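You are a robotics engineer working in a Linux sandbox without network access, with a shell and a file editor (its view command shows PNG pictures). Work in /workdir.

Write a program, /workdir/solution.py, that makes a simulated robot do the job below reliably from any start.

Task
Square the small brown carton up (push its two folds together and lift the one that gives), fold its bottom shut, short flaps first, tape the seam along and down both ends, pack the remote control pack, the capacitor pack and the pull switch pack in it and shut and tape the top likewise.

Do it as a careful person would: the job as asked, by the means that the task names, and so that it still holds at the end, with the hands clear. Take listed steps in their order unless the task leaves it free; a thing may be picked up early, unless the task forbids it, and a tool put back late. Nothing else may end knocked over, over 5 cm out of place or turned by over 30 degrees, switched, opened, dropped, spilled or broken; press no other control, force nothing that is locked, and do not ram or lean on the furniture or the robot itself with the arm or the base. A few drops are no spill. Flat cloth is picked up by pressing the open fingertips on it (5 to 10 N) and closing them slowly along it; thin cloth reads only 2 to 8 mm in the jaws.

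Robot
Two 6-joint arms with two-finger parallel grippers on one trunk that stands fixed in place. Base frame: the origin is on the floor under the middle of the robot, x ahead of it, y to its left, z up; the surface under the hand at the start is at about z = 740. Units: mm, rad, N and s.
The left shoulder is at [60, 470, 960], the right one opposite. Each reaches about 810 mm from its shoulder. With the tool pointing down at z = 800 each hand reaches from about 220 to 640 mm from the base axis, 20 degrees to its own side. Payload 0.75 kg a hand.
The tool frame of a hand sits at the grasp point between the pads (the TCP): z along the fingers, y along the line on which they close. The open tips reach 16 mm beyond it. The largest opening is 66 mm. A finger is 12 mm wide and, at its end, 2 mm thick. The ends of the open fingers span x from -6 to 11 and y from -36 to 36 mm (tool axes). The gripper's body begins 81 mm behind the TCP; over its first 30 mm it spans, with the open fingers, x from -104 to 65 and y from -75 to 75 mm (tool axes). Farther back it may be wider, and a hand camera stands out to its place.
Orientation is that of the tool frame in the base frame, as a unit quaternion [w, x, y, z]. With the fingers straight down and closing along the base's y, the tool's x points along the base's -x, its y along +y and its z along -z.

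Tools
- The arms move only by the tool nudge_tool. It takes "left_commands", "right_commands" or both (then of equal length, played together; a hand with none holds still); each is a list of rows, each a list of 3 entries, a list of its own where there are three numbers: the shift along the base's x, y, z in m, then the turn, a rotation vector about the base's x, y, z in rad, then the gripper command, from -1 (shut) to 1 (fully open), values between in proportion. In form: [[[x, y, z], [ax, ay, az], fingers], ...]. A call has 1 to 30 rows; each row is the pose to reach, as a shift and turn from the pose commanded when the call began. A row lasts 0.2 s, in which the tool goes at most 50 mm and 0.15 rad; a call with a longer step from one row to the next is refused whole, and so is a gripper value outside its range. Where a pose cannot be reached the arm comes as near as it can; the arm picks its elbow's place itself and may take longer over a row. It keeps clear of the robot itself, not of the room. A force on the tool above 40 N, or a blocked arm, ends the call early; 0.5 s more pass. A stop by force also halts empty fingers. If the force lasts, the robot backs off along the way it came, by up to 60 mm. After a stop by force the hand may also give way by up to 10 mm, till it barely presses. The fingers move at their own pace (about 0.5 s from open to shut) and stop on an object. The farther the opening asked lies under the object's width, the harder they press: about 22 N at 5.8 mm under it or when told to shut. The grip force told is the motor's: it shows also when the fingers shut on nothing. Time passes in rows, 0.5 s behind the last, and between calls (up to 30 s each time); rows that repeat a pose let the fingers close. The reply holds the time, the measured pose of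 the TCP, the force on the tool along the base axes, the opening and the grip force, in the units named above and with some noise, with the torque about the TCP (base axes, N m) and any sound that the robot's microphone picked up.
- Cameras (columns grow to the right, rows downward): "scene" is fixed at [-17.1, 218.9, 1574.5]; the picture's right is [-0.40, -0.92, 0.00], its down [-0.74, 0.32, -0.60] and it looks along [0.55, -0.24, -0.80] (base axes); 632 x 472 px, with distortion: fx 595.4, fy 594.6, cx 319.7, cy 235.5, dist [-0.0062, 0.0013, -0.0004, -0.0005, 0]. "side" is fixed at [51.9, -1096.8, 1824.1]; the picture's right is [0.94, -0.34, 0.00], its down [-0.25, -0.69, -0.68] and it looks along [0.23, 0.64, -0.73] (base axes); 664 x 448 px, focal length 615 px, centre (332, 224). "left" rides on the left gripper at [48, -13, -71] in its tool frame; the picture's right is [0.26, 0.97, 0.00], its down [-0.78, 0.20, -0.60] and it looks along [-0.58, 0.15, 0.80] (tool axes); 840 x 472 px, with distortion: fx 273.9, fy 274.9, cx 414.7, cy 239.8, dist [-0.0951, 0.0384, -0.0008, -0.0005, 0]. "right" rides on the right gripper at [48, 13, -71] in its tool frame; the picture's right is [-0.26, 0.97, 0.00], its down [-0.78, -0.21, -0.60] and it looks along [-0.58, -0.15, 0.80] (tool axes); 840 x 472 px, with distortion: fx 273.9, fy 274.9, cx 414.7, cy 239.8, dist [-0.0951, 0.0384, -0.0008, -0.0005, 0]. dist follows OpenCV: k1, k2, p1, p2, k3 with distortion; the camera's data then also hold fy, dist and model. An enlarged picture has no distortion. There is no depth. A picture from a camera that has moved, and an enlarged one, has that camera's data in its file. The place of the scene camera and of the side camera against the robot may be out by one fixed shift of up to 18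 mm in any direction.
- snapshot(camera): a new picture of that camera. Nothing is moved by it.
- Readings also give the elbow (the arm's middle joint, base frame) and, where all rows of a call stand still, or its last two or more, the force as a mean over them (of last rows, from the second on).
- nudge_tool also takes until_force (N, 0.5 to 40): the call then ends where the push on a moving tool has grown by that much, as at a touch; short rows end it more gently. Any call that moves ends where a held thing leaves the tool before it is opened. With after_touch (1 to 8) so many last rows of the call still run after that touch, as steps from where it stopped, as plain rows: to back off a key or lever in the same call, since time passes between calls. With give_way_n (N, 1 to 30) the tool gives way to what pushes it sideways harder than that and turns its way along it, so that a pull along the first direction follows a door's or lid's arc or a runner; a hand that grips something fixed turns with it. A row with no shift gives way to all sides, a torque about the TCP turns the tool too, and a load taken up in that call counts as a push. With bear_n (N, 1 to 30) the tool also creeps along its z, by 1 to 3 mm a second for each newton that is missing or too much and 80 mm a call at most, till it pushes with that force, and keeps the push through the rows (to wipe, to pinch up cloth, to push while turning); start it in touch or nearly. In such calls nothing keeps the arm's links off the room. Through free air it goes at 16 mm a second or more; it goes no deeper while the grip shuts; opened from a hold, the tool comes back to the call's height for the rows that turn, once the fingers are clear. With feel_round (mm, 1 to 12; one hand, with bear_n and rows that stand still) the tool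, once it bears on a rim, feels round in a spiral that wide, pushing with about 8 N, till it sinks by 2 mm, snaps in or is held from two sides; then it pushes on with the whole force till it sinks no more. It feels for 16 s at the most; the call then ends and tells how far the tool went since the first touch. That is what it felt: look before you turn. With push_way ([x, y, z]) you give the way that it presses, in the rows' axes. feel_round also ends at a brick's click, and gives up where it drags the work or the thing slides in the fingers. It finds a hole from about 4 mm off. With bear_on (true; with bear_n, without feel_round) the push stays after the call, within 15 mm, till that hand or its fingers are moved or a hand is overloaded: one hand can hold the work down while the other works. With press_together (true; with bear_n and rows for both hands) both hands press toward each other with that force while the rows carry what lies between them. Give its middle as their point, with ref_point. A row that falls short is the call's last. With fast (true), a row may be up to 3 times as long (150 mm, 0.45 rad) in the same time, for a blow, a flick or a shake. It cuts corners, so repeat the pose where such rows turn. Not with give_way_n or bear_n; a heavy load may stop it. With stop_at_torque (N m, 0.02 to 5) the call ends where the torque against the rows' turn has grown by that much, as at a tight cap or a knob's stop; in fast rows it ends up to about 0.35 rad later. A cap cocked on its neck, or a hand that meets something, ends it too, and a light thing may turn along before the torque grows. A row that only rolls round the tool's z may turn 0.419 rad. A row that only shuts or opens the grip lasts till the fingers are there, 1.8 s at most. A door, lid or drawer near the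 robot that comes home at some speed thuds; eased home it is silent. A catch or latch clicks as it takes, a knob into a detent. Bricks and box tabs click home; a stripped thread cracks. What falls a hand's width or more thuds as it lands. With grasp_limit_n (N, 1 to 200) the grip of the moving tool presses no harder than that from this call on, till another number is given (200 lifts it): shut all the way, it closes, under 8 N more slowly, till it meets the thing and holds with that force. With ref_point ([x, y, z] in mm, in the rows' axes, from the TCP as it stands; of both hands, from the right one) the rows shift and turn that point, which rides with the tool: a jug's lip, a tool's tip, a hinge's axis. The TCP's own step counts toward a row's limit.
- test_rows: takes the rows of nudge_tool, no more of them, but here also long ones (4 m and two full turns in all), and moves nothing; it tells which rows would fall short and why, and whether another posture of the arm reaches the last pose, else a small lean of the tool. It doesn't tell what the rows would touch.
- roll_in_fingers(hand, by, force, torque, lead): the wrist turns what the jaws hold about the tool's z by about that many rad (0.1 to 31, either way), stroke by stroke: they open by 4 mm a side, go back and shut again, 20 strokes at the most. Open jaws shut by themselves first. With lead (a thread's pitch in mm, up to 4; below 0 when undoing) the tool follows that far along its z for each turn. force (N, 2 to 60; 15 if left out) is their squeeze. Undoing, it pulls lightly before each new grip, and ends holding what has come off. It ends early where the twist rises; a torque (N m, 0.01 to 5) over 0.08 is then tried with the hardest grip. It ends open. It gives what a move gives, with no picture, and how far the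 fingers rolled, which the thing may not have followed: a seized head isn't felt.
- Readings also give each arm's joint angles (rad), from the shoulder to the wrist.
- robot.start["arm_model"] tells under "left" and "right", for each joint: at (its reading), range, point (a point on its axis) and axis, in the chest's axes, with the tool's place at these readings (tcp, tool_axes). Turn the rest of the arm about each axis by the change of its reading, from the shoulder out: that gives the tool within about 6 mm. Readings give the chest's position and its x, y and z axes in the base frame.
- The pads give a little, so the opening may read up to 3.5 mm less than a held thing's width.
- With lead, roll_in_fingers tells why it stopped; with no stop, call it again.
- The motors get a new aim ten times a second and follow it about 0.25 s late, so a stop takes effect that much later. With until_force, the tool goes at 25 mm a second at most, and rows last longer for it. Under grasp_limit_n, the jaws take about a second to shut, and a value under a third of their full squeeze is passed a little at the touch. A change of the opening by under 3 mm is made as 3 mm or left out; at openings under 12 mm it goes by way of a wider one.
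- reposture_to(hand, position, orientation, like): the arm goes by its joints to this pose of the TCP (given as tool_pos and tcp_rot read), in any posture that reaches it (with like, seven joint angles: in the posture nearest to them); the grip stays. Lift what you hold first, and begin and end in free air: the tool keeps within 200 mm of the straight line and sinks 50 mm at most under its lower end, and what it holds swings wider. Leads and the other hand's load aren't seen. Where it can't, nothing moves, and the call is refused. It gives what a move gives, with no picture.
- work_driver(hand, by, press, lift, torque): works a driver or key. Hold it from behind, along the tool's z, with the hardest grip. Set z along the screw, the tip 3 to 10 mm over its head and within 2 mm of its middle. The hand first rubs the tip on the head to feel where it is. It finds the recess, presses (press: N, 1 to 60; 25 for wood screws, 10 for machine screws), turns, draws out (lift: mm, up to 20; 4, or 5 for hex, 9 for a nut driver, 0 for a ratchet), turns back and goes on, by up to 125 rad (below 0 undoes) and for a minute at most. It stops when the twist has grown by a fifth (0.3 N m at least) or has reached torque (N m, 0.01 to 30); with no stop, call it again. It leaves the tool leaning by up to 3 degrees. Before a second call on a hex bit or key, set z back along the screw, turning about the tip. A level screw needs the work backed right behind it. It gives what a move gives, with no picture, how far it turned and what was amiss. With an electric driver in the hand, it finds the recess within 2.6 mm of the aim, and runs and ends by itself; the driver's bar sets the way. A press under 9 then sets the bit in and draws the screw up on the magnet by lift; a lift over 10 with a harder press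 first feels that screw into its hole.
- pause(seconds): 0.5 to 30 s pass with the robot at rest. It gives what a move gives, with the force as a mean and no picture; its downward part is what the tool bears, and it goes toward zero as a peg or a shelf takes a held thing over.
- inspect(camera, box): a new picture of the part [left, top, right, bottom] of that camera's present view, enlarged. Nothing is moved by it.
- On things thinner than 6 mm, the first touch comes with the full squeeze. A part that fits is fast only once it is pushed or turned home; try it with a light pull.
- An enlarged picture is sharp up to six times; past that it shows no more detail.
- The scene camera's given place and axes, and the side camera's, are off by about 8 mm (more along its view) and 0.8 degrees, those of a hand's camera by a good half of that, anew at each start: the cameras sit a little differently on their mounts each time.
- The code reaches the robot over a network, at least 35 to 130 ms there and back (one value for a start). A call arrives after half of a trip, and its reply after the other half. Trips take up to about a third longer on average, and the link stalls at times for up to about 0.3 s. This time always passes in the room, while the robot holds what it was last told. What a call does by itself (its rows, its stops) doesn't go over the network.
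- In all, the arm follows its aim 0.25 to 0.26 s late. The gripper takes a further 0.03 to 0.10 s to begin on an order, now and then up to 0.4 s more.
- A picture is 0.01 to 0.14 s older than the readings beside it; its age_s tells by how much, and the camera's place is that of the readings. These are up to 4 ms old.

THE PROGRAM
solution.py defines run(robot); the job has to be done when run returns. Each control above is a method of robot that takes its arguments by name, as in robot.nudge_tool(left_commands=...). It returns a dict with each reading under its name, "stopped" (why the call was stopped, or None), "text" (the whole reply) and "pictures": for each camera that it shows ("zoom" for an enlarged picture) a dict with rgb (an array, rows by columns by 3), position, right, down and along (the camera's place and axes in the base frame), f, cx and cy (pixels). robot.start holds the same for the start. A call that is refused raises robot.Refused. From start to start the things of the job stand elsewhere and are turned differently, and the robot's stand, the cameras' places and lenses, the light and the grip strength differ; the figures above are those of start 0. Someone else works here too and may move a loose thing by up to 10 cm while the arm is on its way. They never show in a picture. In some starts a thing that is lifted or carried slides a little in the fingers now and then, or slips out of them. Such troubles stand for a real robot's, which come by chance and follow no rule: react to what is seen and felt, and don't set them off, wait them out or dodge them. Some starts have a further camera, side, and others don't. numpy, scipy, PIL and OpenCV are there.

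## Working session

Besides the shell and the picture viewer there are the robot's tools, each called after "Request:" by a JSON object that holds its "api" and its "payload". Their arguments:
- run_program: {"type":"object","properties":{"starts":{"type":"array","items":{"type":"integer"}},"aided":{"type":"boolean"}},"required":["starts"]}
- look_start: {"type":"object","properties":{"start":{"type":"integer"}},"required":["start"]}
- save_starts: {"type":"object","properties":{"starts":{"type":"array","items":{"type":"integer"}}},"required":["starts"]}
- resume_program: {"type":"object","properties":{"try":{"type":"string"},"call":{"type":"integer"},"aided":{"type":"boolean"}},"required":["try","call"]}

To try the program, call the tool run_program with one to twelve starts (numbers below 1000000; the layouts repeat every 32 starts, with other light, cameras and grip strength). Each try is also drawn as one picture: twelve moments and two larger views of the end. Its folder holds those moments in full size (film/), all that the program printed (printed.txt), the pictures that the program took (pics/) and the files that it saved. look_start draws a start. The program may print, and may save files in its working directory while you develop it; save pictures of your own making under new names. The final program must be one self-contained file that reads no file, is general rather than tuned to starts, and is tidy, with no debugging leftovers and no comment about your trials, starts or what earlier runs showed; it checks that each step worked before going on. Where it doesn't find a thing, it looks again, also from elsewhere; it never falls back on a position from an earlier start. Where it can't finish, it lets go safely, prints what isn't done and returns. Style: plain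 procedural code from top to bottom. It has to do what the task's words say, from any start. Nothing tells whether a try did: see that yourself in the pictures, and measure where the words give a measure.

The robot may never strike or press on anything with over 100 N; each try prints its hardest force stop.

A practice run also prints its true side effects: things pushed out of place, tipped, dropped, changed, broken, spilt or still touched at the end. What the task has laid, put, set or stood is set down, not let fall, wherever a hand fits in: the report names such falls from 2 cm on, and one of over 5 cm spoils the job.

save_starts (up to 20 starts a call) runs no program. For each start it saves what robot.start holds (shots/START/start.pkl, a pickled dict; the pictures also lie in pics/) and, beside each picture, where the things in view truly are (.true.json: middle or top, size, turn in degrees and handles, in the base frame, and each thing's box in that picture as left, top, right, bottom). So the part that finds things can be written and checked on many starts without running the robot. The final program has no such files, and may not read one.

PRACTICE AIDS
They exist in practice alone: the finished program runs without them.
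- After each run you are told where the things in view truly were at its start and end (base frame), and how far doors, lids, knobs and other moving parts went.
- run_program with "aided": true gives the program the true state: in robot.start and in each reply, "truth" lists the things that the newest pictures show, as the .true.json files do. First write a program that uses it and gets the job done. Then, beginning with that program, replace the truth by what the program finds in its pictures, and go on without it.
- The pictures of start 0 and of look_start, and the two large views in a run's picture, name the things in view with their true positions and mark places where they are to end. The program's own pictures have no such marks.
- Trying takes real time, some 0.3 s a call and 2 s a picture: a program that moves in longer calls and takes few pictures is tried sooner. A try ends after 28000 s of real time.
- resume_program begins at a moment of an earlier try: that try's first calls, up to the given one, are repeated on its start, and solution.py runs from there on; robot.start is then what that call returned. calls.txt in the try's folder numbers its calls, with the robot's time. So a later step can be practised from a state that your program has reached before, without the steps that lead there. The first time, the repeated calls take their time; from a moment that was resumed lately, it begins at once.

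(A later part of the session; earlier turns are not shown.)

```bash
cd /workdir; cat src/p2_vision.py
```

```text
# ---------------------------------------------------------------- pictures
# A colour is a weighting of log R, G and B that is greater on a thing than round it.

LIGHT, BROWN = V(1, 1, 1) / 3, V(2, -1, -1)
CORNERS = grid((-1, 1), (-1, 1), (-1, 1))
HAND_PARTS = [(V(-12, 0, -90), V(32, 80, 18)), (V(-8, 0, -150), V(36, 38, 50)), (V(-80, 0, -120), V(40, 26, 32)),
              (V(38, 0, -78), V(24, 24, 14))]


def project(view, points):
    fx, fy, cx, cy, k1, k2, p1, p2 = view['lens']
    x, y, z = np.moveaxis((points - view['position']) @ view['axes'], -1, 0)
    x, y = x / np.maximum(z, 1), y / np.maximum(z, 1)
    r2 = np.minimum(x * x + y * y, 4.5)
    bend = 1 + k1 * r2 + k2 * r2 * r2
    return np.stack([cx + fx * (x * bend + 2 * p1 * x * y + p2 * (r2 + 2 * x * x)),
                     cy + fy * (y * bend + p1 * (r2 + 2 * y * y) + 2 * p2 * x * y)], -1)


def sample(image, pixels):
    """The image's values at these pixels; nan outside it."""
    flat = pixels.reshape(-1, 2).astype(np.float32)
    rows = np.vstack([flat, np.zeros((512 - len(flat) % 512, 2), np.float32)]).reshape(-1, 512, 2)
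    values = cv2.remap(image, rows, None, cv2.INTER_LINEAR, borderValue=np.nan)
    return values.ravel()[:len(flat)].reshape(pixels.shape[:-1])


def camera_pose(h, read, offset, mount):
    p, R = tool(h, read + offset)
    return p + R @ mount[0], R @ mount[1]


def finger_points(sign, opening):
    """Points, in tool axes, that span the blade and the root of a finger."""
    blade = [(x, sign * (opening / 2 + y), 17 - d) for d in np.linspace(0, 70, 8)
             for x in (-2 - .36 * d, 8.5 + .2 * d) for y in (.1 * d - 1, 3.5 + .42 * d)]
    root = grid(np.linspace(-30, 22, 5), sign * (opening / 2 + np.linspace(7, 36, 4)), np.linspace(-75, -36, 5))
    return [np.array(blade), root]


def robot_mask(view):
    """Where the arms, and what they hold, hide the room in a picture."""
    mask = np.zeros(view['rgb'].shape[:2], np.uint8)
    for h, arm in ARM.items():
        parts = finger_points(1, arm['opening']) + finger_points(-1, arm['opening']) + arm['holds']
        links = []
        if h != view['name']:
            parts = parts + [middle + CORNERS * half for middle, half in HAND_PARTS]
            shoulder, _, elbow, wrist = forward(h, arm['read'] + arm['offset'])[3][:4]
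            links = [np.vstack([a + (b - a) * u + CORNERS * 42 for u in np.linspace(0, 1, 6)])
                     for a, b in ((shoulder, elbow), (elbow, wrist))]
        for points in [arm['p'] + part @ arm['R'].T for part in parts] + links:
            points = points[(points - view['position']) @ view['axes'][:, 2] > 8]
            if len(points) > 2:
                cv2.fillConvexPoly(mask, cv2.convexHull(project(view, points).clip(-4000, 4000).astype(np.int32)), 1)
    return cv2.dilate(mask, np.ones((7, 7), np.uint8)) > 0


def view_of(name, picture):
    """A picture with its camera where, as far as is known, it truly is."""
    axes = np.column_stack([picture[k] for k in ('right', 'down', 'along')])
    view = dict(name=name, rgb=picture['rgb'], position=V(*picture['position']), axes=axes, features={},
                lens=(picture['f'], picture.get('fy', picture['f']), picture['cx'], picture['cy'],
                      *picture.get('dist', (0, 0, 0, 0))[:4]))
    if name in HANDS:
        arm = ARM[name]
        if 'told_mount' not in arm:
            arm['mount'] = arm['told_mount'] = (view['position'] - arm['p']) @ arm['R'], arm['R'].T @ axes
        R = axes @ arm['told_mount'][1].T
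        view['read'] = inverse_near(name, view['position'] - R @ arm['told_mount'][0], R, arm['read'])
        view['position'], view['axes'] = camera_pose(name, view['read'], arm['offset'], arm['mount'])
    view['hidden'] = robot_mask(view)
    return view


def snapshot(name):
    return view_of(name, call('snapshot', camera=name)['pictures'][name])


def feature(view, colour, blur=1.0):
    """How much of a colour each pixel has; nan where the robot hides it."""
    key = (*colour, blur)
    if key not in view['features']:
        image = np.log(view['rgb'] + np.float32(12)) @ np.float32(colour)
        view['features'][key] = np.where(view['hidden'], np.float32('nan'), cv2.GaussianBlur(image, (0, 0), blur))
    return view['features'][key]


# ---------------------------------------------------------------- fitting shapes to edges
# A shape is a set of blocks: (middles, axes, half sizes). Its outline in a view is a set of short
# pieces: (block, [start, end, a point toward the inside] in its axes, whether the room lies behind).

EDGE_SIDES = np.array([np.insert(side, k, 0) for k in range(3) for side in grid((-1, 1), (-1, 1))])
EDGE_WAYS = 1 - np.abs(EDGE_SIDES)


def moved(shape, R, about, to):
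    middles, axes, halves = shape
    return to + (middles - about) @ R.T, R @ axes, halves


def piece_points(shape, pieces):
    block, local = pieces[:2]
    return shape[0][block, None] + local @ shape[1][block].transpose(0, 2, 1)


def outline(view, shape, length=22):
    middles, axes, halves = shape
    eyes = np.einsum('nij,ni->nj', axes, view['position'] - middles)
    on_rim = np.sum(EDGE_SIDES * eyes[:, None] > halves[:, None], 2) == 1
    block, edge = np.nonzero(on_rim & (halves @ EDGE_WAYS.T > 4))
    way, middle = EDGE_WAYS[edge], EDGE_SIDES[edge] * halves[block]
    inward = np.cross(way, eyes[block] - middle)
    inward *= (-np.sign(np.sum(inward * middle, 1)) / norm(inward, axis=1))[:, None]
    half = np.sum(way * halves[block], 1) - 2
    count = np.maximum(1, np.round(2 * half / length)).astype(int)
    k = np.repeat(np.arange(len(count)), count)
    cuts = (np.arange(len(k)) - (np.cumsum(count) - count)[k])[:, None] + (0, 1, .5)
    local = middle[k, None] + ((2 * cuts / count[k, None] - 1) * half[k, None])[..., None] * way[k, None]
    local[:, 2] += inward[k]
    block = block[k]
    start, end, inside = piece_points(shape, (block, local)).transpose(1, 0, 2)
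    rays = start + end - inside - view['position']
    distance = norm(rays, axis=1)
    steps = np.einsum('nij,mi->mnj', axes, rays / distance[:, None]) + 1e-9
    t0, t1 = (-halves - eyes) / steps, (halves - eyes) / steps
    enter, leave = np.minimum(t0, t1).max(2), np.maximum(t0, t1).min(2)
    behind = np.where((enter < leave) & (leave > 0), enter, np.inf).min(1) - distance
    seen = behind > 4.5
    return block[seen], local[seen], np.isinf(behind[seen])


def piece_pixels(view, shape, pieces):
    """Both ends of each piece in the picture, and its normal toward the inside."""
    start, end, inside = project(view, piece_points(shape, pieces)).transpose(1, 0, 2)
    normal = (end - start)[:, ::-1] * (1, -1)
    normal *= np.sign(np.sum(normal * (inside - (start + end) / 2), 1))[:, None]
    return start, end, normal / (norm(normal, axis=1)[:, None] + 1e-9)


def edge_profiles(view, shape, pieces, colour, reach, loose):
    """How strong a step lies at each half pixel across each piece.

    Against the room that is a step into the colour; one in brightness alone counts by the share `loose`.
    """
    start, end, normal = piece_pixels(view, shape, pieces)
    across = np.arange(-reach - 1.5, reach + 1.6, .5)
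    along = start[:, None] + (end - start)[:, None] * np.linspace(0, 1, 8)[:, None]
    pixels = along[:, None] + (across[:, None] * normal[:, None])[:, :, None]
    tone, light = (sample(feature(view, c), pixels).mean(2) for c in (colour, LIGHT))
    tone, light = tone[:, 6:] - tone[:, :-6], light[:, 6:] - light[:, :-6]
    tone = np.maximum(tone + np.minimum(tone, loose * np.abs(light)).clip(0), loose * np.abs(light) - .03)
    strength = np.where(pieces[2][:, None], tone, np.maximum(light, -.6 * light))
    strength[norm(end - start, axis=1) < 4] = np.nan
    return across[3:-3], strength, (start + end) / 2, normal


def find_edges(view, shape, pieces, colour, reach, loose):
    """The picture's edges within `reach` pixels of the pieces, and how many pieces were in sight."""
    across, strength, middle, normal = edge_profiles(view, shape, pieces, colour, reach + 1, loose)
    in_sight = np.isfinite(strength[:, len(across) // 2])
    before, here, after = strength[:, :-2], strength[:, 1:-1], strength[:, 2:]
    peaks = np.where((here >= before) & (here > after) & (here > .08), here, 0)
    rank = np.tanh(peaks / .3) * np.exp(-.5 * (across[1:-1] / reach) ** 2)
    found = np.flatnonzero(in_sight & (rank.max(1) > 0))
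    at = found, rank[found].argmax(1)
    offset = across[1:-1][at[1]] + .25 * (after[at] - before[at]) / (2 * here[at] - before[at] - after[at])
    return dict(view=view, pieces=tuple(part[found] for part in pieces), normal=normal[found], in_sight=in_sight.sum(),
                pixel=middle[found] + offset[:, None] * normal[found], weight=np.tanh(here[at] / .25))


def misses(edges, shape):
    middles = piece_points(shape, edges['pieces'])[:, :2].mean(1)
    return np.sum((project(edges['view'], middles) - edges['pixel']) * edges['normal'], 1)


def solve(all_edges, model, start, prior, spread, tolerance):
    """The parameters for which model(parameters, view) lies on the edges found; stray ones count little."""
    def residuals(x):
        parts = [(x - prior) / spread]
        for edges in all_edges:
            miss = misses(edges, model(x, edges['view'])) / tolerance
            parts.append(edges['weight'] * miss / (1 + miss * miss) ** .4)
        return np.concatenate(parts)
    return least_squares(residuals, start, x_scale=spread, ftol=1e-3, max_nfev=15).x


def refine(views, model, prior, spread, colour, reaches, pieces=outline, loose=0):
    """Fits a model to ever nearer edges. Gives its parameters and the share of its outline that is met."""
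    x = prior
    for reach in reaches:
        shapes = [(view, model(x, view)) for view in views]
        all_edges = [find_edges(view, shape, pieces(view, shape), colour, reach, loose) for view, shape in shapes]
        x = solve(all_edges, model, x, prior, spread, reach / 2.5)
    met = sum(np.sum(np.abs(misses(edges, model(x, edges['view']))) < 2.5) for edges in all_edges)
    return x, met / (sum(edges['in_sight'] for edges in all_edges) + 4), all_edges


def search(views, shape, about, colour, span, swing_by, step=8):
    """The shift (x, y) and turn on the table that lay a shape's outline best on its colour's borders."""
    shifts = grid(*[np.arange(-(span // step), span // step + 1) * step] * 2, [0])
    size = norm((shape[0] - about)[:, :2], axis=1).max() + shape[2].max()
    turns = np.linspace(-swing_by, swing_by, 1 + 2 * int(np.ceil(np.radians(swing_by) * size / step / 1.5)))
    scores = np.zeros((len(turns), len(shifts)))
    for view in views:
        blur = step * view['lens'][0] / norm(about - view['position']) / 2.5
        image = feature(view, colour, round(max(1, blur)))
        for row, by in zip(scores, turns):
            turned = moved(shape, rz(by), about, about)
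            pieces = outline(view, turned, 30)
            start, end, inside = piece_points(turned, pieces)[pieces[2]].transpose(1, 0, 2)
            middle = (start + end) / 2
            inner, outer = (sample(image, project(view, middle + (inside - middle) * d + shifts[:, None]))
                            for d in (.8 * step, -.8 * step))
            row += np.nansum(np.tanh((inner - outer) / .12), 1)
    best = np.unravel_index(scores.argmax(), scores.shape)
    return V(*shifts[best[1]][:2], turns[best[0]])


# ---------------------------------------------------------------- the carton
# Its axes: u along the long walls, v across, w along the tube. `square` is the angle at its folds.
# Flaps go round from a long one, at the +w end first; 0 is in line with the wall, 90 is shut.

LONG, WIDE, BOARD = 220.0, 150.0, 3.5
LONG_FLAPS, SHORT_FLAPS = [4, 6], [5, 7]    # in a state's `fit`: x, y, yaw, square and the four flaps


def carton_blocks(square, flaps):
    u, v = X, heading(square)
    middles, axes, halves = [], [], []
    for i, (along, across) in enumerate(((u, v), (-v, u), (-u, -v), (v, -u))):
        length, apart, hinge, flap = (LONG, WIDE, 50.5, 76.8) if i % 2 == 0 else (WIDE, LONG, 47.5, 75)
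        out = V(-along[1], along[0], 0)
        wall = across * apart / 2 + out * BOARD / 2
        middles.append(wall)
        axes.append([along, out, Z])
        halves.append((length / 2, BOARD / 2, hinge))
        for end, angle in ((1, flaps[i]), (-1, flaps[i + 4])):
            way = Z * end * cosd(angle) - out * sind(angle)
            middles.append(wall + Z * end * hinge + way * flap / 2)
            axes.append([along, Z * end * sind(angle) + out * cosd(angle), way])
            halves.append((length / 2 - 2, BOARD / 2, flap / 2))
    return np.array(middles), np.array(axes).transpose(0, 2, 1), np.array(halves)


def carton_at(x, y, yaw, square=90, flaps=(0, 0, 0, 0), standing=False, other_end=0):
    """A state of the carton. yaw is that of its long walls, counted toward the left.

    It lies on a long wall with `flaps` toward the robot, or stands with them on top.
    """
    height = (52.3 if other_end else 126) if standing else BOARD + WIDE / 2 * sind(square)
    middle, along = V(x, y, TABLE + height), heading(yaw)
    axes = rz(yaw + 180) @ turn(X, 0 if standing else 90)
    return dict(fit=V(x, y, yaw, square, *flaps), kind=(standing, other_end), middle=middle, yaw=yaw, along=along,
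                across=np.cross(Z, along), square=square, flaps=V(*flaps),
                shape=moved(carton_blocks(square, [*flaps] + [other_end] * 4), axes, O, middle))


def carton_like(carton, fit):
    return carton_at(*fit[:4], fit[4:], *carton['kind'])


def support(views, carton, reach, hinge=None):
    """By how many pieces the carton's outline is more met than missed; those that show on a hinge are left out."""
    total = 0
    for view in views:
        pieces = outline(view, carton['shape'])
        _, strength, pixels, _ = edge_profiles(view, carton['shape'], pieces, BROWN, reach, .5)
        if hinge is not None:
            strength = strength[norm(pixels[:, None] - project(view, hinge), axis=2).min(1) > 7]
        total += np.nansum(np.tanh(strength.max(1).clip(0) / .2) - .55)
    return total


def best_flap(views, carton, flap, angles, likely):
    """The carton with one flap at the angle that the views bear out best; in doubt, the likely one."""
    middle, axes, half = (part[3 * flap - 11] for part in carton['shape'])
    hinge = middle + grid(np.linspace(-half[0], half[0], 60), [0], [-half[2]]) @ axes.T
    return max((altered(carton, flap, angle) for angle in angles),
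               key=lambda other: support(views, other, 2.5, hinge) - min(abs(other['fit'][flap] - likely) / 10, 3))


def altered(carton, where, value):
    fit = carton['fit'].copy()
    fit[where] = value
    return carton_like(carton, fit)


def fit_carton(views, guesses):
    """The state of the carton, sought round guesses at it, and the share of its outline that the views bear out."""
    def refined(carton, reaches):
        fit, met, _ = refine(views, lambda x, view: carton_like(carton, x)['shape'], carton['fit'],
                             V(8, 8, 4, 4, 5, 5, 5, 5), BROWN, reaches, loose=.4)
        return carton_like(carton, fit), met
    options = []
    for guess in guesses:
        may_shear = guess['square'] > 10 and guess['kind'][1] == 0 and guess['flaps'][0] < 70
        for shear, span in ((0, 16), (0, 120), (-12, 120), (12, 120))[:4 if may_shear else 2]:
            carton = altered(guess, 3, guess['square'] + shear)
            place = carton['fit'][:3] + search(views, carton['shape'], carton['middle'], BROWN, span, 8 + span / 8)
            options.append(altered(carton, slice(3), place))
    options = sorted(options, key=lambda carton: -support(views, carton, 5))[:3]
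    carton = max((refined(carton, (8, 4))[0] for carton in options), key=lambda carton: support(views, carton, 2))
    guessed = np.array([guess['fit'] for guess in guesses if guess['kind'] == carton['kind']])
    for flap in LONG_FLAPS + SHORT_FLAPS:
        if np.ptp(guessed[:, flap]) > 0 and (flap in LONG_FLAPS or carton['fit'][LONG_FLAPS].min() < 30):
            angles = np.arange(guessed[:, flap].min() - 10, min(guessed[:, flap].max() + 11, 91), 5)
            carton = best_flap(views, carton, flap, angles, guessed[0, flap])
    return refined(carton, (4, 3))


# ---------------------------------------------------------------- the packs, the tape gun and the table
# The gun's axes: along its handle to the nose, to the side that the roll is on, along the roll's axle.

GUN = 'tape gun'
PACKS = {'remote control pack': V(125, 50, 30), 'capacitor pack': V(75, 52, 38), 'pull switch pack': V(85, 46, 34)}
COLOURS = {'remote control pack': V(-.6, .5, .1), 'capacitor pack': V(.1, .4, -.5), 'pull switch pack': V(.4, -.5, .1),
           GUN: V(.6, -.35, -.25)}
GUN_MIDDLE = 29.0    # over the table, when it lies


def blocks(*parts):
    """A shape from (middle, turn about z, half sizes) of each block."""
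    middles, turns, halves = zip(*parts)
    return np.array(middles, float), np.array([rz(by) for by in turns]), np.array(halves, float)


GUN_HANDLE = ((-88, -16.5, 0), 0, (65, 10, 15))
GUN_SHAPE = blocks(GUN_HANDLE, *[((35, 9, 0), by, (53.3, 14.3, 24)) for by in range(0, 180, 30)])
GUN_BULK = blocks(GUN_HANDLE, ((35, 9, 0), 0, (54, 54, 29)), ((112, -34, 0), 0, (42, 29, 29)))


def size_of(name, place):
    return PACKS[name][[0, 2, 1]] if place[3] else PACKS[name]


def thing_at(name, place, gun=GUN_SHAPE):
    """The shape of a pack or of the gun that lies on the table at (x, y, yaw, whether on its side)."""
    if name == GUN:
        return moved(gun, rz(place[2]), O, V(*place[:2], TABLE + GUN_MIDDLE))
    half = size_of(name, place) / 2
    return blocks((V(*place[:2], TABLE + half[2]), place[2], half))


def fit_thing(name, views, guess, span, swing_by, sides=None):
    """Where a thing lies, sought that far round a guess; None if the views do not show it."""
    def fit(side):
        x = V(*guess[:3])
        for step, far, by in ((10, span, swing_by), (4, 14, 14)):
            x += search(views, thing_at(name, (*x, side)), V(*x[:2], TABLE), COLOURS[name], far, by, step)
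        x, met, _ = refine(views, lambda x, view: thing_at(name, (*x, side)), x, V(5, 5, 5), COLOURS[name], (5, 3),
                           lambda view, shape: outline(view, shape, 22 if name == GUN else 14))
        return met, (*x, side)
    met, place = max(fit(side) for side in sides or guess[3:])
    return V(*place) if met > .5 else None


def shows_pack(view, carton, name):
    """Whether the pack's colour shows inside the open carton."""
    points = grid(np.arange(-96, 97, 4), np.arange(-64, 65, 4), [-20]) @ rz(carton['yaw']).T + carton['middle']
    tones = sample(feature(view, COLOURS[name]), project(view, points))
    return np.sum(tones > np.nanmedian(tones) + .3) > 50


def taped_points(views, carton, points):
    """At which of these points of the shut carton's middle line a view shows the tape."""
    across = points[:, None] + V(-6, 6, -54, 54)[:, None] * carton['across']
    tones = np.array([sample(feature(view, BROWN), project(view, across)) for view in views])
    return np.any(tones[..., :2].min(2) - np.fmin(tones[..., 2], tones[..., 3]) > .25, 0)


def table_edge(views):
    """The x at which the table begins, before the robot."""
    xs = np.arange(120, 330, 3)
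    points = grid(xs, (-150, 0, 150), [TABLE])
    light = np.array([sample(feature(view, LIGHT), project(view, points)).reshape(len(xs), -1) for view in views])
    return xs[1 + np.nansum(np.tanh(light[:, 2:] - light[:, :-2]), 0).argmax(0)].max()


# ---------------------------------------------------------------- calibration
# The cameras sit loosely and the joints read falsely by some degrees. The open fingers show where a
# hand camera sits; the flat carton, seen from several sides, shows the joints' offsets.

OFFSET_SPREAD = np.radians([.8, .4, .5, 2, 1, 2])


def finger_outline(view, shape):
    """The straight outer, inner and end edges of the open fingers, as pieces in tool axes."""
    outer, inner = np.linspace(3, 35, 6)[:, None], np.linspace(4, 50, 7)[:, None]
    edges = ((V(8, 36.2, 16) + outer * V(.204, .42, -1), -X), (V(-1.6, 33, 16) + inner * V(-.36, .098, -1), Y),
             (np.array([(6.5, 33, 16.2), (0, 33, 16.2)]), Y - Z))
    local = np.array([np.array([a, b, (a + b) / 2 + inward]) * (1, sign, 1)
                      for sign in (-1, 1) for points, inward in edges for a, b in zip(points, points[1:])])
    return np.zeros(len(local), int), local, np.ones(len(local), bool)


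def shaken(shape, x, view):
    """A shape as it shows when the camera is off by a shift x[:3] and a turn x[3:6]."""
    return moved(shape, rotvec(np.radians(x[3:6])), view['position'], view['position'] + x[:3])


def fit_mount(h, views):
    """Finds where a hand's camera sits, from the dark fingers before the brightest of its pictures."""
    position, axes = ARM[h]['told_mount']
    rgb = np.max([view['rgb'] for view in views], 0).clip(70)
    view = dict(views[0], rgb=rgb, position=position, axes=axes, hidden=False, features={})
    hand = O[None], np.eye(3)[None], None
    start, end, inside = finger_outline(view, hand)[1].transpose(1, 0, 2)
    shifts, middle = grid(*[np.arange(-15, 15.1, 1.5)] * 3), (start + end) / 2
    inner, outer = (sample(feature(view, LIGHT, 2), project(view, middle + (inside - middle) * d + shifts[:, None]))
                    for d in (1.5, -1.5))
    prior = np.r_[shifts[np.nansum(np.tanh((outer - inner) / .5), 1).argmax()], O]
    x, met, _ = refine([view], lambda x, view: shaken(hand, x, view), prior, V(5, 5, 5, .2, .2, .2), -LIGHT,
                       (6, 3, 1.5), finger_outline)
    if met < .6:
        raise RuntimeError('the %s camera does not show its fingers' % h)
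    middles, turned, _ = shaken(hand, x, view)
    ARM[h]['mount'] = (position - middles[0]) @ turned[0], turned[0].T @ axes


def flat_carton(x):
    return carton_at(*x[:3], 2)['shape']


def sight_flat_carton(view, guess, rough):
    """The flat carton's edges in a view whose camera may be well off (rough) or a little; None if unclear."""
    if rough:
        guess = guess + search([view], flat_carton(guess), V(*guess[:2], TABLE), BROWN, 64, 12)
    shape = flat_carton(guess)
    spread, reaches = (V(15, 15, 10, 2.5, 2.5, 2.5), (12, 8, 4, 2)) if rough else (V(2, 2, 2, .3, .3, .3), (3, 2))
    _, met, edges = refine([view], lambda x, view: shaken(shape, x, view), np.zeros(6), spread, BROWN, reaches)
    view['features'].clear()
    return edges[0] if met > .5 and len(edges[0]['pixel']) > 18 else None


def fit_offsets(sightings, guess):
    """Sets both arms' joint offsets so that all sightings agree; gives the carton's place."""
    def model(x, view):
        h = view['name']
        position, axes = camera_pose(h, view['read'], x[3:].reshape(2, 6)[HANDS.index(h)], ARM[h]['mount'])
        return moved(flat, view['axes'] @ axes.T @ rz(x[2]), (position - V(*x[:2], 0)) @ rz(x[2]), view['position'])
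    flat = flat_carton(O)
    x = prior = np.r_[guess, np.zeros(12)]
    for tolerance in (30, 3):
        x = solve(sightings, model, x, prior, np.r_[50, 50, 10, OFFSET_SPREAD, OFFSET_SPREAD], tolerance)
    for h, offset in zip(HANDS, x[3:].reshape(2, 6)):
        set_aim(h, ARM[h]['aim'] + offset - ARM[h]['offset'], offset=offset)
        ARM[h]['p'], ARM[h]['R'] = tool(h, ARM[h]['read'] + offset)
    return x[:3]


def place_views(views):
    for view in views:
        h = view['name']
        view['position'], view['axes'] = camera_pose(h, view['read'], ARM[h]['offset'], ARM[h]['mount'])


def calibrate_from(views, guess):
    """Calibrates on these views of the flat carton; gives its place, or None if they do not agree."""
    for h in HANDS:
        fit_mount(h, [view for view in views if view['name'] == h])
    for rough in (True, True, False, False):
        place_views(views)
        sightings = [edges for view in views if (edges := sight_flat_carton(view, guess, rough))]
        if min(sum(edges['view']['name'] == h for edges in sightings) for h in HANDS) < (3 if rough else 5):
            return None
        guess = fit_offsets(sightings, guess)
    place_views(views)
    return guess
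```

```bash
cd /workdir; cat src/p3_steps.py
```

```text
# ---------------------------------------------------------------- looking

# Where a camera goes to see the flat carton: x, y toward its own side, z, its picture's up, wrist flipped.
CALIBRATION_POSES = [(362, 227, 1062, 158, False), (238, 22, 1117, 177, False), (279, -38, 1111, 12, False),
                     (490, 187, 1107, -39, False), (350, 210, 960, 100, False), (426, 190, 1023, 71, True),
                     (297, 50, 1057, 8, True), (330, 300, 1110, 90, False)]
BENCH = V(380, 20, TABLE)


def aim_camera(h, eye, target, up, above=18):
    """The tool pose that puts the hand's camera at `eye` with the target above its axis, clear of the fingers."""
    position, axes = ARM[h]['mount']
    R = frame(target - eye, -up) @ turn(X, -above) @ axes.T
    return eye - R @ position, R


def look_from(h, eye, target, up, flipped=False):
    """A list of the view from there; it is empty if the arm does not get there."""
    try:
        swing(h, *drawn_in(h, *aim_camera(h, eye, target, up)), grip=1, flipped=flipped)
    except STATE['troubles']:
        return []
    return [snapshot(h)]


def park(h):
    swing(h, *aim_camera(h, V(330, SIDE[h] * 360, 1110), BENCH, Z), grip=1)


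def survey():
    """Calibrates on the flat carton and finds it, the gun, the packs and the table's edge; False if it can't."""
    for h in HANDS:
        park(h)
    views = []
    for h in HANDS:
        for x, y, z, up, flipped in CALIBRATION_POSES:
            views += look_from(h, V(x, SIDE[h] * y, z), BENCH, heading(-SIDE[h] * up), flipped)
        park(h)
    place = V(*BENCH[:2], 90)
    place = calibrate_from(views, place + search(views[:2] + views[-2:], flat_carton(place), BENCH, BROWN, 200, 45, 14))
    if place is None:
        return False
    STATE.update(carton=carton_at(*place, 2), guesses=[], edge=table_edge(views[::3]), things={})
    for name in (GUN, *PACKS):
        guess, span, swing_by = ((400, 350, 0, 0), 200, 60) if name == GUN else ((550, -150, 90, 0), 280, 90)
        near = [view for view in views if (view['name'] == 'left') == (name == GUN)]
        STATE['things'][name] = fit_thing(name, near, guess, span, swing_by)
        if STATE['things'][name] is None:
            find_thing(name, guess, span)
    return True


def find_thing(name, guess, span):
    """Looks for a pack or the gun on the table, from one place after another."""
    target, views = V(*guess[:2], TABLE + 20), []
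    near, far = HANDS if name == GUN else HANDS[::-1]
    for h, back, aside, up in ((near, 110, 40, -X), (near, 60, 120, Z), (near, 170, 100, -X), (near, -60, 120, Z),
                               (far, 60, 120, Z), (far, -60, 200, Z)):
        eye = V(np.clip(target[0] - back, 290, 520), SIDE[h] * max(SIDE[h] * target[1] + aside, 120), 1100)
        views += look_from(h, eye, target, up)
        if len(views) > 1:
            place = fit_thing(name, views[-2:], guess, span, *((180,) if name == GUN else (90, (0, 1))))
            if place is not None:
                STATE['things'][name] = place
                return place
    raise RuntimeError('the %s is not to be seen' % name)


def expect(*cartons):
    """Notes states that the carton may be in after what is about to be done, the likeliest first."""
    STATE['guesses'] = [*cartons, *STATE['guesses'], STATE['carton']][:4]


def see_carton(hands=HANDS):
    """The carton's state; it is looked at anew if it has been touched since the last look."""
    if not STATE['guesses']:
        return STATE['carton']
    views, target = [], STATE['guesses'][0]['middle']
    for eye in (V(330, 300, 1120), V(430, 270, 1130), V(290, 380, 1060), V(360, 200, 1150)):
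        views = views[-2:] + [view for h in hands for view in look_from(h, eye * (1, SIDE[h], 1), target, Z)]
        if views:
            carton, met = fit_carton(views, STATE['guesses'])
            if met > .6:
                STATE.update(carton=carton, guesses=[])
                return carton
    raise RuntimeError('the carton is not to be made out')


# ---------------------------------------------------------------- choosing places

def hand_points(p, R, grip=1, push=None):
    opening = 33 * (grip + 1)
    body = [middle + grid(*[np.linspace(-1, 1, 6)] * 3) * half for middle, half in HAND_PARTS]
    return p + np.vstack(finger_points(1, opening) + finger_points(-1, opening) + body) @ R.T


def clearance(points, shapes):
    middles, axes, halves = (np.concatenate(part) for part in zip(*shapes))
    outside = np.abs(np.einsum('pnj,njk->pnk', points[:, None] - middles, axes)) - halves
    return (norm(outside.clip(0), axis=2) + outside.max(2).clip(None, 0)).min(initial=100)


def obstacles(but=None):
    return [thing_at(name, place, GUN_BULK) for name, place in STATE['things'].items() if name != but]


def turning_place():
    """Where the carton, flat or being turned over, and the hands on it keep clear of all else."""
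    lying = carton_at(0, 0, 90)
    flat = carton_at(0, OPENING_SHIFT, 90, 2)
    poses = fold_tips(flat, 2, 0, 0)
    for tipped, roll, out, up in ((0, 0, 0, 20), (0, 90, 30, 25), (-45, 45, 30, 25), (-90, 0, 30, 25)):
        poses += clamp(lying, tipped, roll, out, up, gap=20)
    footprint = flat['middle'] + grid(np.linspace(-127, 127, 9), np.linspace(-185, 185, 13), [0])
    points = np.vstack([hand_points(*pose) for pose in poses] + [footprint])
    points, others = points[points[:, 2] < TABLE + 80], obstacles()
    return max(grid(np.arange(max(325, STATE['edge'] + 90), 391, 5), np.arange(-90, 41, 10), [0]),
               key=lambda p: min(clearance(points + p, others), 18) - norm(p - V(355, 0, 0)) / 10)[:2]


def taping_place():
    """Where the carton, its seam slanting from the left arm to the right, leaves room to take the gun."""
    hand = np.vstack([hand_points(*gun_grasp(STATE['things'][GUN], up)) for up in (0, 40, 80)])

    def merit(place):
        return min(clearance(hand, [carton_at(*place, standing=True, other_end=0)['shape']]), 18) + place[1] / 4
    return max((V(max(322 + y / 2, STATE['edge'] + 95), y, 42) for y in range(-15, 26, 5)), key=merit)


def is_at(carton, place, within=15, turned=6):
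    return norm(carton['fit'][:2] - place[:2]) < within and abs(carton['yaw'] - place[2]) < turned


def approach(poses, flipped=False):
    """Brings both hands, one after the other, to their poses in free air."""
    for h, pose in zip(HANDS, poses):
        swing(h, *drawn_in(h, *pose[:2]), pose[2], flipped)


def withdraw(up, outward=0):
    both([(*drawn_in(h, ARM[h]['aim_p'] + V(0, SIDE[h] * outward, up), ARM[h]['aim_R']), None, O) for h in HANDS])


# ---------------------------------------------------------------- squaring up

FRONT_CORNER = V(-1.6, 0, 16.2)    # of the shut fingers' end, when the tool leans
OPENING_SHIFT = 80                 # how far to the right the carton's middle goes as it is opened


def slide_flat(carton, place):
    """Slides the flat carton to (x, y, yaw) under two fingertips."""
    def tips(x, up, push):
        out = [heading(x[2]) * SIDE[h] for h in HANDS]
        return [(V(*x[:2], TABLE + 10 + up) + d * 120 - lean(-d, 10) @ TIP, lean(-d, 10), -1, push) for d in out]
    start = carton['fit'][:3]
    pull = np.r_[place[:2] - start[:2], 0] / max(norm(place[:2] - start[:2]) / 3.5, 5)
    approach(tips(start, 80, O))
    both(tips(start, 12, O), step=20)
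    settle(*HANDS)
    expect(carton_at(*place, 2))
    both(tips(start, 0, O), tips(start, 0, -Z * 9), step=5, dwell=1)
    both(*[tips(start + (place - start) * u, 0, pull - Z * 9) for u in np.linspace(0, 1, 6)], step=10, dwell=1)
    both(tips(place, 0, -Z * 5), tips(place, 5, O), tips(place, 60, O), step=12)


def fold_tips(carton, square, tipped, squeeze, lift=0):
    """Fingertips at the carton's two folds, once it is opened to `square` and tipped up about its right foot."""
    def travel(angle):
        return WIDE * (1 - cosd(angle) - np.interp(angle, (32, 85), (.152, 0))) * (angle > 32)
    u, wall = -carton['along'], square - tipped
    foot = V(*carton['fit'][:2], TABLE) + u * (LONG - WIDE * cosd(carton['square'])) / 2
    foot = foot + u * (travel(wall) - travel(carton['square']))
    low_fold = foot + LONG * (Z * sind(tipped) - u * cosd(tipped))
    high_fold = foot + WIDE * (u * cosd(wall) + Z * sind(wall))
    diagonal, skin = unit(high_fold - low_fold), u * BOARD * sind(wall)
    by = np.interp(square, (48, 85, 135), (21, 51, 56))
    left = low_fold - skin + Z * (lift + 9.6 * sind(by) + np.interp(square, (20, 45), (-1.5, 3)))
    left_push = squeeze * diagonal * (1, 1, tipped > 0) - Z * np.interp(square, (6, 32), (7, 0)) * (lift == 0)
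    right = high_fold + skin + Z * (lift - min(square / 4, 10 + tipped / 5, 14))
    RL, RR = lean(u, by), lean(-u, np.interp(square, (10, 60, 85, 110, 140), (11, 4, 4, 12, 30)))
    return [(left - RL @ FRONT_CORNER, RL, -1, left_push), (right - RR @ FRONT_CORNER, RR, -1, -squeeze * diagonal)]


def open_carton(carton, attempt):
    """Pushes the folds together, lifts the one that gives and bends the walls past square, so that they stay."""
    def apart(poses, left, right):
        return [(p + carton['along'] * by, *rest) for (p, *rest), by in zip(poses, (left, -right))]

    def fold_gap(key):
        return norm(np.subtract(*[ARM[h][key + 'p'] + ARM[h][key + 'R'] @ FRONT_CORNER for h in HANDS]))
    start = carton['square']
    approach(apart(fold_tips(carton, start, 0, 0, 70), 10, 12))
    both(apart(fold_tips(carton, start, 0, 0, 10), 7, 10), step=20)
    settle(*HANDS)
    opened = carton['fit'][:2] - carton['along'][:2] * OPENING_SHIFT
    expect(carton_at(*opened, carton['yaw'], 84), carton_at(*opened, carton['yaw'], 50), altered(carton, 3, 18))
    both(apart(fold_tips(carton, start, 0, 0), 7, 10), step=4, dwell=1)
    carton = carton_at(*(carton['middle'] + carton['along'] * 7)[:2], carton['yaw'], start)
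    squeezes = (2, 6, 12, 20, 32, 45, 58, 72, 85), np.array((22, 22, 21, 17, 14, 11, 9, 8, 7))
    first = np.interp(start, *squeezes) * (1 + .15 * attempt)
    go('right', apart(fold_tips(carton, start, 0, 4), 0, -4)[1], step=5)
    both(*[fold_tips(carton, start, 0, first * share) for share in (.3, .6, .85, 1)], step=4, dwell=1)
    for angles in ((6, 12, 20, 32), (45, 58), (72, 85)):
        way = [fold_tips(carton, a, 0, min(first, np.interp(a, *squeezes) + 3 * attempt * (a < 25)))
               for a in angles if a > start]
        if way:
            both(*way, step=7, dwell=1)
            if start < 30 and angles[0] < 60 and abs(fold_gap('') - fold_gap('aim_')) > 16:
                raise RuntimeError('the fold did not give')
    both(*[fold_tips(carton, 85 + tipped, tipped, 6) for tipped in (0, 10, 20, 30, 40, 51)], step=12)
    wait(10)
    both(*[fold_tips(carton, 95 + .8 * tipped, tipped, tipped / 10) for tipped in (50, 40, 30, 20, 10, 0)], step=12)
    both(apart(fold_tips(carton, 95, 0, 0, 10), 40, 45), apart(fold_tips(carton, 95, 0, 0, 120), 60, 70), step=20)


# ---------------------------------------------------------------- turning and moving the carton

def clamp(carton, tipped, roll, out, up, squeeze=0, gap=0, lift=0):
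    """Both hands on the short walls, with the carton's near end tipped up by that much from lying.

    The fingertips are `out` and `up` from the walls' middles, as the carton lies.
    """
    away, along, upward = (rz(carton['yaw'] - 90) @ ry(tipped)).T
    height = 78 * cosd(tipped) + (127 if tipped > 0 else -54) * sind(tipped) + lift
    back = rz(carton['yaw'] - 90) @ ry(roll) @ Z
    poses = []
    for h in HANDS:
        inward = -SIDE[h] * along
        R = turn(np.cross(Z, inward), 6) @ frame(inward, np.cross(back, inward))
        tip = V(*carton['fit'][:2], TABLE + height) - inward * (113.3 + gap) + away * out + upward * up
        poses.append((tip - R @ TIP, R, .2, inward * squeeze))
    return poses


def quarter_turn(carton, start, end, roll, out, up, result):
    """Rolls the carton, held by its short walls, over one edge."""
    def hands(tipped, *more):
        return clamp(carton, tipped, roll + tipped - start, out, up, *more)
    approach(hands(start, 0, 30, 120), flipped=True)
    both(hands(start, 0, 20), spin=.14)
    settle(*HANDS)
    expect(result)
    both(hands(start), hands(start, 8), step=6, dwell=1)
    both(hands(start, 8, 0, 12), step=6)
    both(*[hands(tipped, 8, 0, 12) for tipped in np.linspace(start, end, 9)], step=15, spin=.1)
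    both(hands(end, 8), hands(end), hands(end, 0, 20, 5), step=6)
    both(hands(end, 0, 50, 130))


def shove(carton, place):
    """Moves the standing carton to (x, y, yaw) between the open fingers, at two of its corners."""
    def cage(x, up, gap):
        t, poses = heading(x[2]), []
        for h in HANDS:
            out = SIDE[h] * unit(t + np.cross(Z, t))
            corner = V(*x[:2], carton['middle'][2] + 19 + up) + SIDE[h] * (t * 113.3 + np.cross(Z, t) * 78.3)
            poses.append((corner - out * (27 - gap) - lean(-out, 20) @ TIP, lean(-out, 20), 1, O))
        return poses
    start = carton['fit'][:3]
    end = place + V(0, 0, np.clip(place[2] - start[2], -5, 5))
    approach(cage(start, 85, 15))
    settle(*HANDS)
    expect(altered(carton, slice(3), place))
    both(cage(start, 0, 15), *[cage(start + (end - start) * u, 0, 0) for u in np.linspace(0, 1, 7)], step=12, dwell=1)
    both(cage(place, 0, 15), cage(place, 85, 15), step=20)


def drag(carton, place):
    """Moves the standing carton to (x, y, yaw) by its two short flaps."""
    def pinch(x, up, grip):
        t, poses = heading(x[2]), []
        for h in HANDS:
            out, angle = SIDE[h] * t, carton['flaps'][2 + SIDE[h]]
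            R = turn(t, -25 if h == 'left' else -10) @ frame(out * sind(angle) - Z * cosd(angle), t)
            hinge = V(*x[:2], carton['middle'][2] + 47.5) + out * 111.7
            poses.append((hinge + 42 * (Z * cosd(angle) - out * sind(angle)) + Z * up, R, grip))
        return poses
    start = carton['fit'][:3]
    approach(pinch(start, 100, .3))
    both(pinch(start, 60, .3))
    settle(*HANDS)
    expect(altered(carton, slice(3), place))
    both(pinch(start, 0, .3), step=15)
    both(pinch(start, 0, -1), dwell=1, grasp_limit_n=200)
    both(*[pinch(start + (place - start) * u, 1, -1) for u in np.linspace(0, 1, 7)], step=10, spin=.06, dwell=1)
    both(pinch(place, 1, .3), dwell=1)
    both(pinch(place, 60, .3))
    withdraw(50)


# ---------------------------------------------------------------- flaps

def flap_point(carton, h, long, angle, radius, off):
    """A point `off` outside a flap on that hand's side, `radius` from its hinge, and the flap's outward normal."""
    out = SIDE[h] * carton['across' if long else 'along']
    hinge = carton['middle'] + (out * 76.6 + Z * 50.5 if long else out * 110 + Z * 47.5)
    normal = Z * sind(angle) + out * cosd(angle)
    return hinge + radius * (Z * cosd(angle) - out * sind(angle)) + off * normal, normal


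def fold_short_flaps(carton, attempt):
    """Folds both short flaps well past shut and holds them, so that they spring back no farther than shut."""
    def tips(angle, radius, off, push):
        poses = []
        for h in HANDS:
            point, normal = flap_point(carton, h, False, max(angle, carton['flaps'][2 + SIDE[h]] - 4), radius, 3 + off)
            R = lean(-SIDE[h] * carton['along'], 15, -90)
            point, R = point - R[:, 0] * 12, turn(np.cross(R[:, 0], Z), -7) @ R
            poses.append((point - R @ TIP, R, -1, -push * normal))
        return poses

    def radius(angle):
        return np.interp(max(angle, carton['fit'][SHORT_FLAPS].max()), (10, 30, 60, 100), (58, 55, 48, 42))
    before = tips(-20, radius(0), 22, 0)
    approach([(p + Z * 70, *rest) for p, *rest in before])
    both(before)
    settle(*HANDS)
    expect(altered(carton, SHORT_FLAPS, 84))
    both(*[tips(a, radius(a), 0, push) for a, push in ((0, 0), (5, 2), (10, 4), (20, 4), (30, 4), (45, 4))], step=3.5)
    both(*[tips(a, radius(a), 0, 4) for a in (60, 80, 100, 120, 135, 146)], step=7)
    wait(14 + 8 * attempt)
    both(*[tips(a, 42, 0, 0) for a in np.linspace(146, 60, 5)], tips(60, 45, 30, 0), step=15)
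    withdraw(85)


def spread_long_flaps(carton):
    """Bends both long flaps out and down, so that a hand gets into the carton."""
    def tips(angle, radius=52, off=0, push=0):
        poses = []
        for h in HANDS:
            point, normal = flap_point(carton, h, True, min(angle, carton['flaps'][1 + SIDE[h]]), radius, -4 - off)
            R = lean(-SIDE[h] * carton['along'], 35)
            poses.append((point - R @ TIP, R, -1, push * normal))
        return poses
    before = tips(20, off=14)
    approach([(p + Z * 75, *rest) for p, *rest in before])
    settle(*HANDS)
    expect(altered(carton, LONG_FLAPS, -77))
    both(before, step=15)
    both(*[tips(-a, push=min(7, a / 8)) for a in range(0, 121, 15)], step=8)
    wait(6)
    both(*[tips(-a, off=off) for a, off in ((100, 0), (80, 5), (60, 10), (40, 20))], step=15)
    withdraw(70, 40)


def holding_pose(carton, up=0, press=0, back=0, opening=66, roll=0):
    """The right hand with a fingertip on each long flap, near the far end."""
    d = rz(52) @ carton['along']
    R = turn(d, roll) @ lean(d, 40, 180)
    tip = carton['middle'] + carton['along'] * 80 - carton['across'] * 21 + Z * (55.5 + up)
    return tip - R @ V(0, opening / 2, 16), R, opening / 33 - 1, -Z * press - carton['along'] * back


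def fold_long_flaps(carton):
    """Folds both long flaps shut; the right hand takes both over and stays, holding them down."""
    def tips(angle, off=0, push=0):
        poses = []
        for h in HANDS:
            now = max(angle, carton['flaps'][1 + SIDE[h]])
            more, face = np.interp(now, (-45, 0), (14, 0)), max(now, -35)
            point, normal = flap_point(carton, h, True, face, 55, off + 4 - SIDE[h])
            point += flap_point(carton, h, True, now, 76, 3)[0] - flap_point(carton, h, True, face, 76, 3)[0]
            R = (lean(rz(-135) @ carton['along'], 42 + more) if h == 'left' else
                 lean(rz(52) @ carton['along'], 40 + more, 180))
            poses.append((point + carton['along'] * 80 - R @ TIP, R, -1, -push * normal))
        return poses
    start = carton['fit'][LONG_FLAPS].min()
    before = tips(start, 25)
    approach([(p + Z * 70, *rest) for p, *rest in before])
    both(before)
    settle(*HANDS)
    expect(altered(carton, slice(4, 8), 90), altered(carton, LONG_FLAPS, 45))
    schedule = (-65, 3), (-50, 4), (-35, 4), (-20, 5), (0, 5), (5, 6), (15, 9), (30, 9), (45, 8), (60, 8), (75, 9), (90, 11)
    both(tips(start), *[tips(a, 0, push) for a, push in schedule if a > start], step=5.5)
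    go('right', *[holding_pose(carton, 2, 9, 0, opening, 12) for opening in np.linspace(0, 66, 12)])
    go('right', holding_pose(carton, 0, 20), spin=.05, dwell=1)
    away = ARM['left']['aim_p'] + carton['across'] * 60 + carton['along'] * 30 + Z * 110
    go('left', tips(90, 10)[0], (away,), step=20)
```

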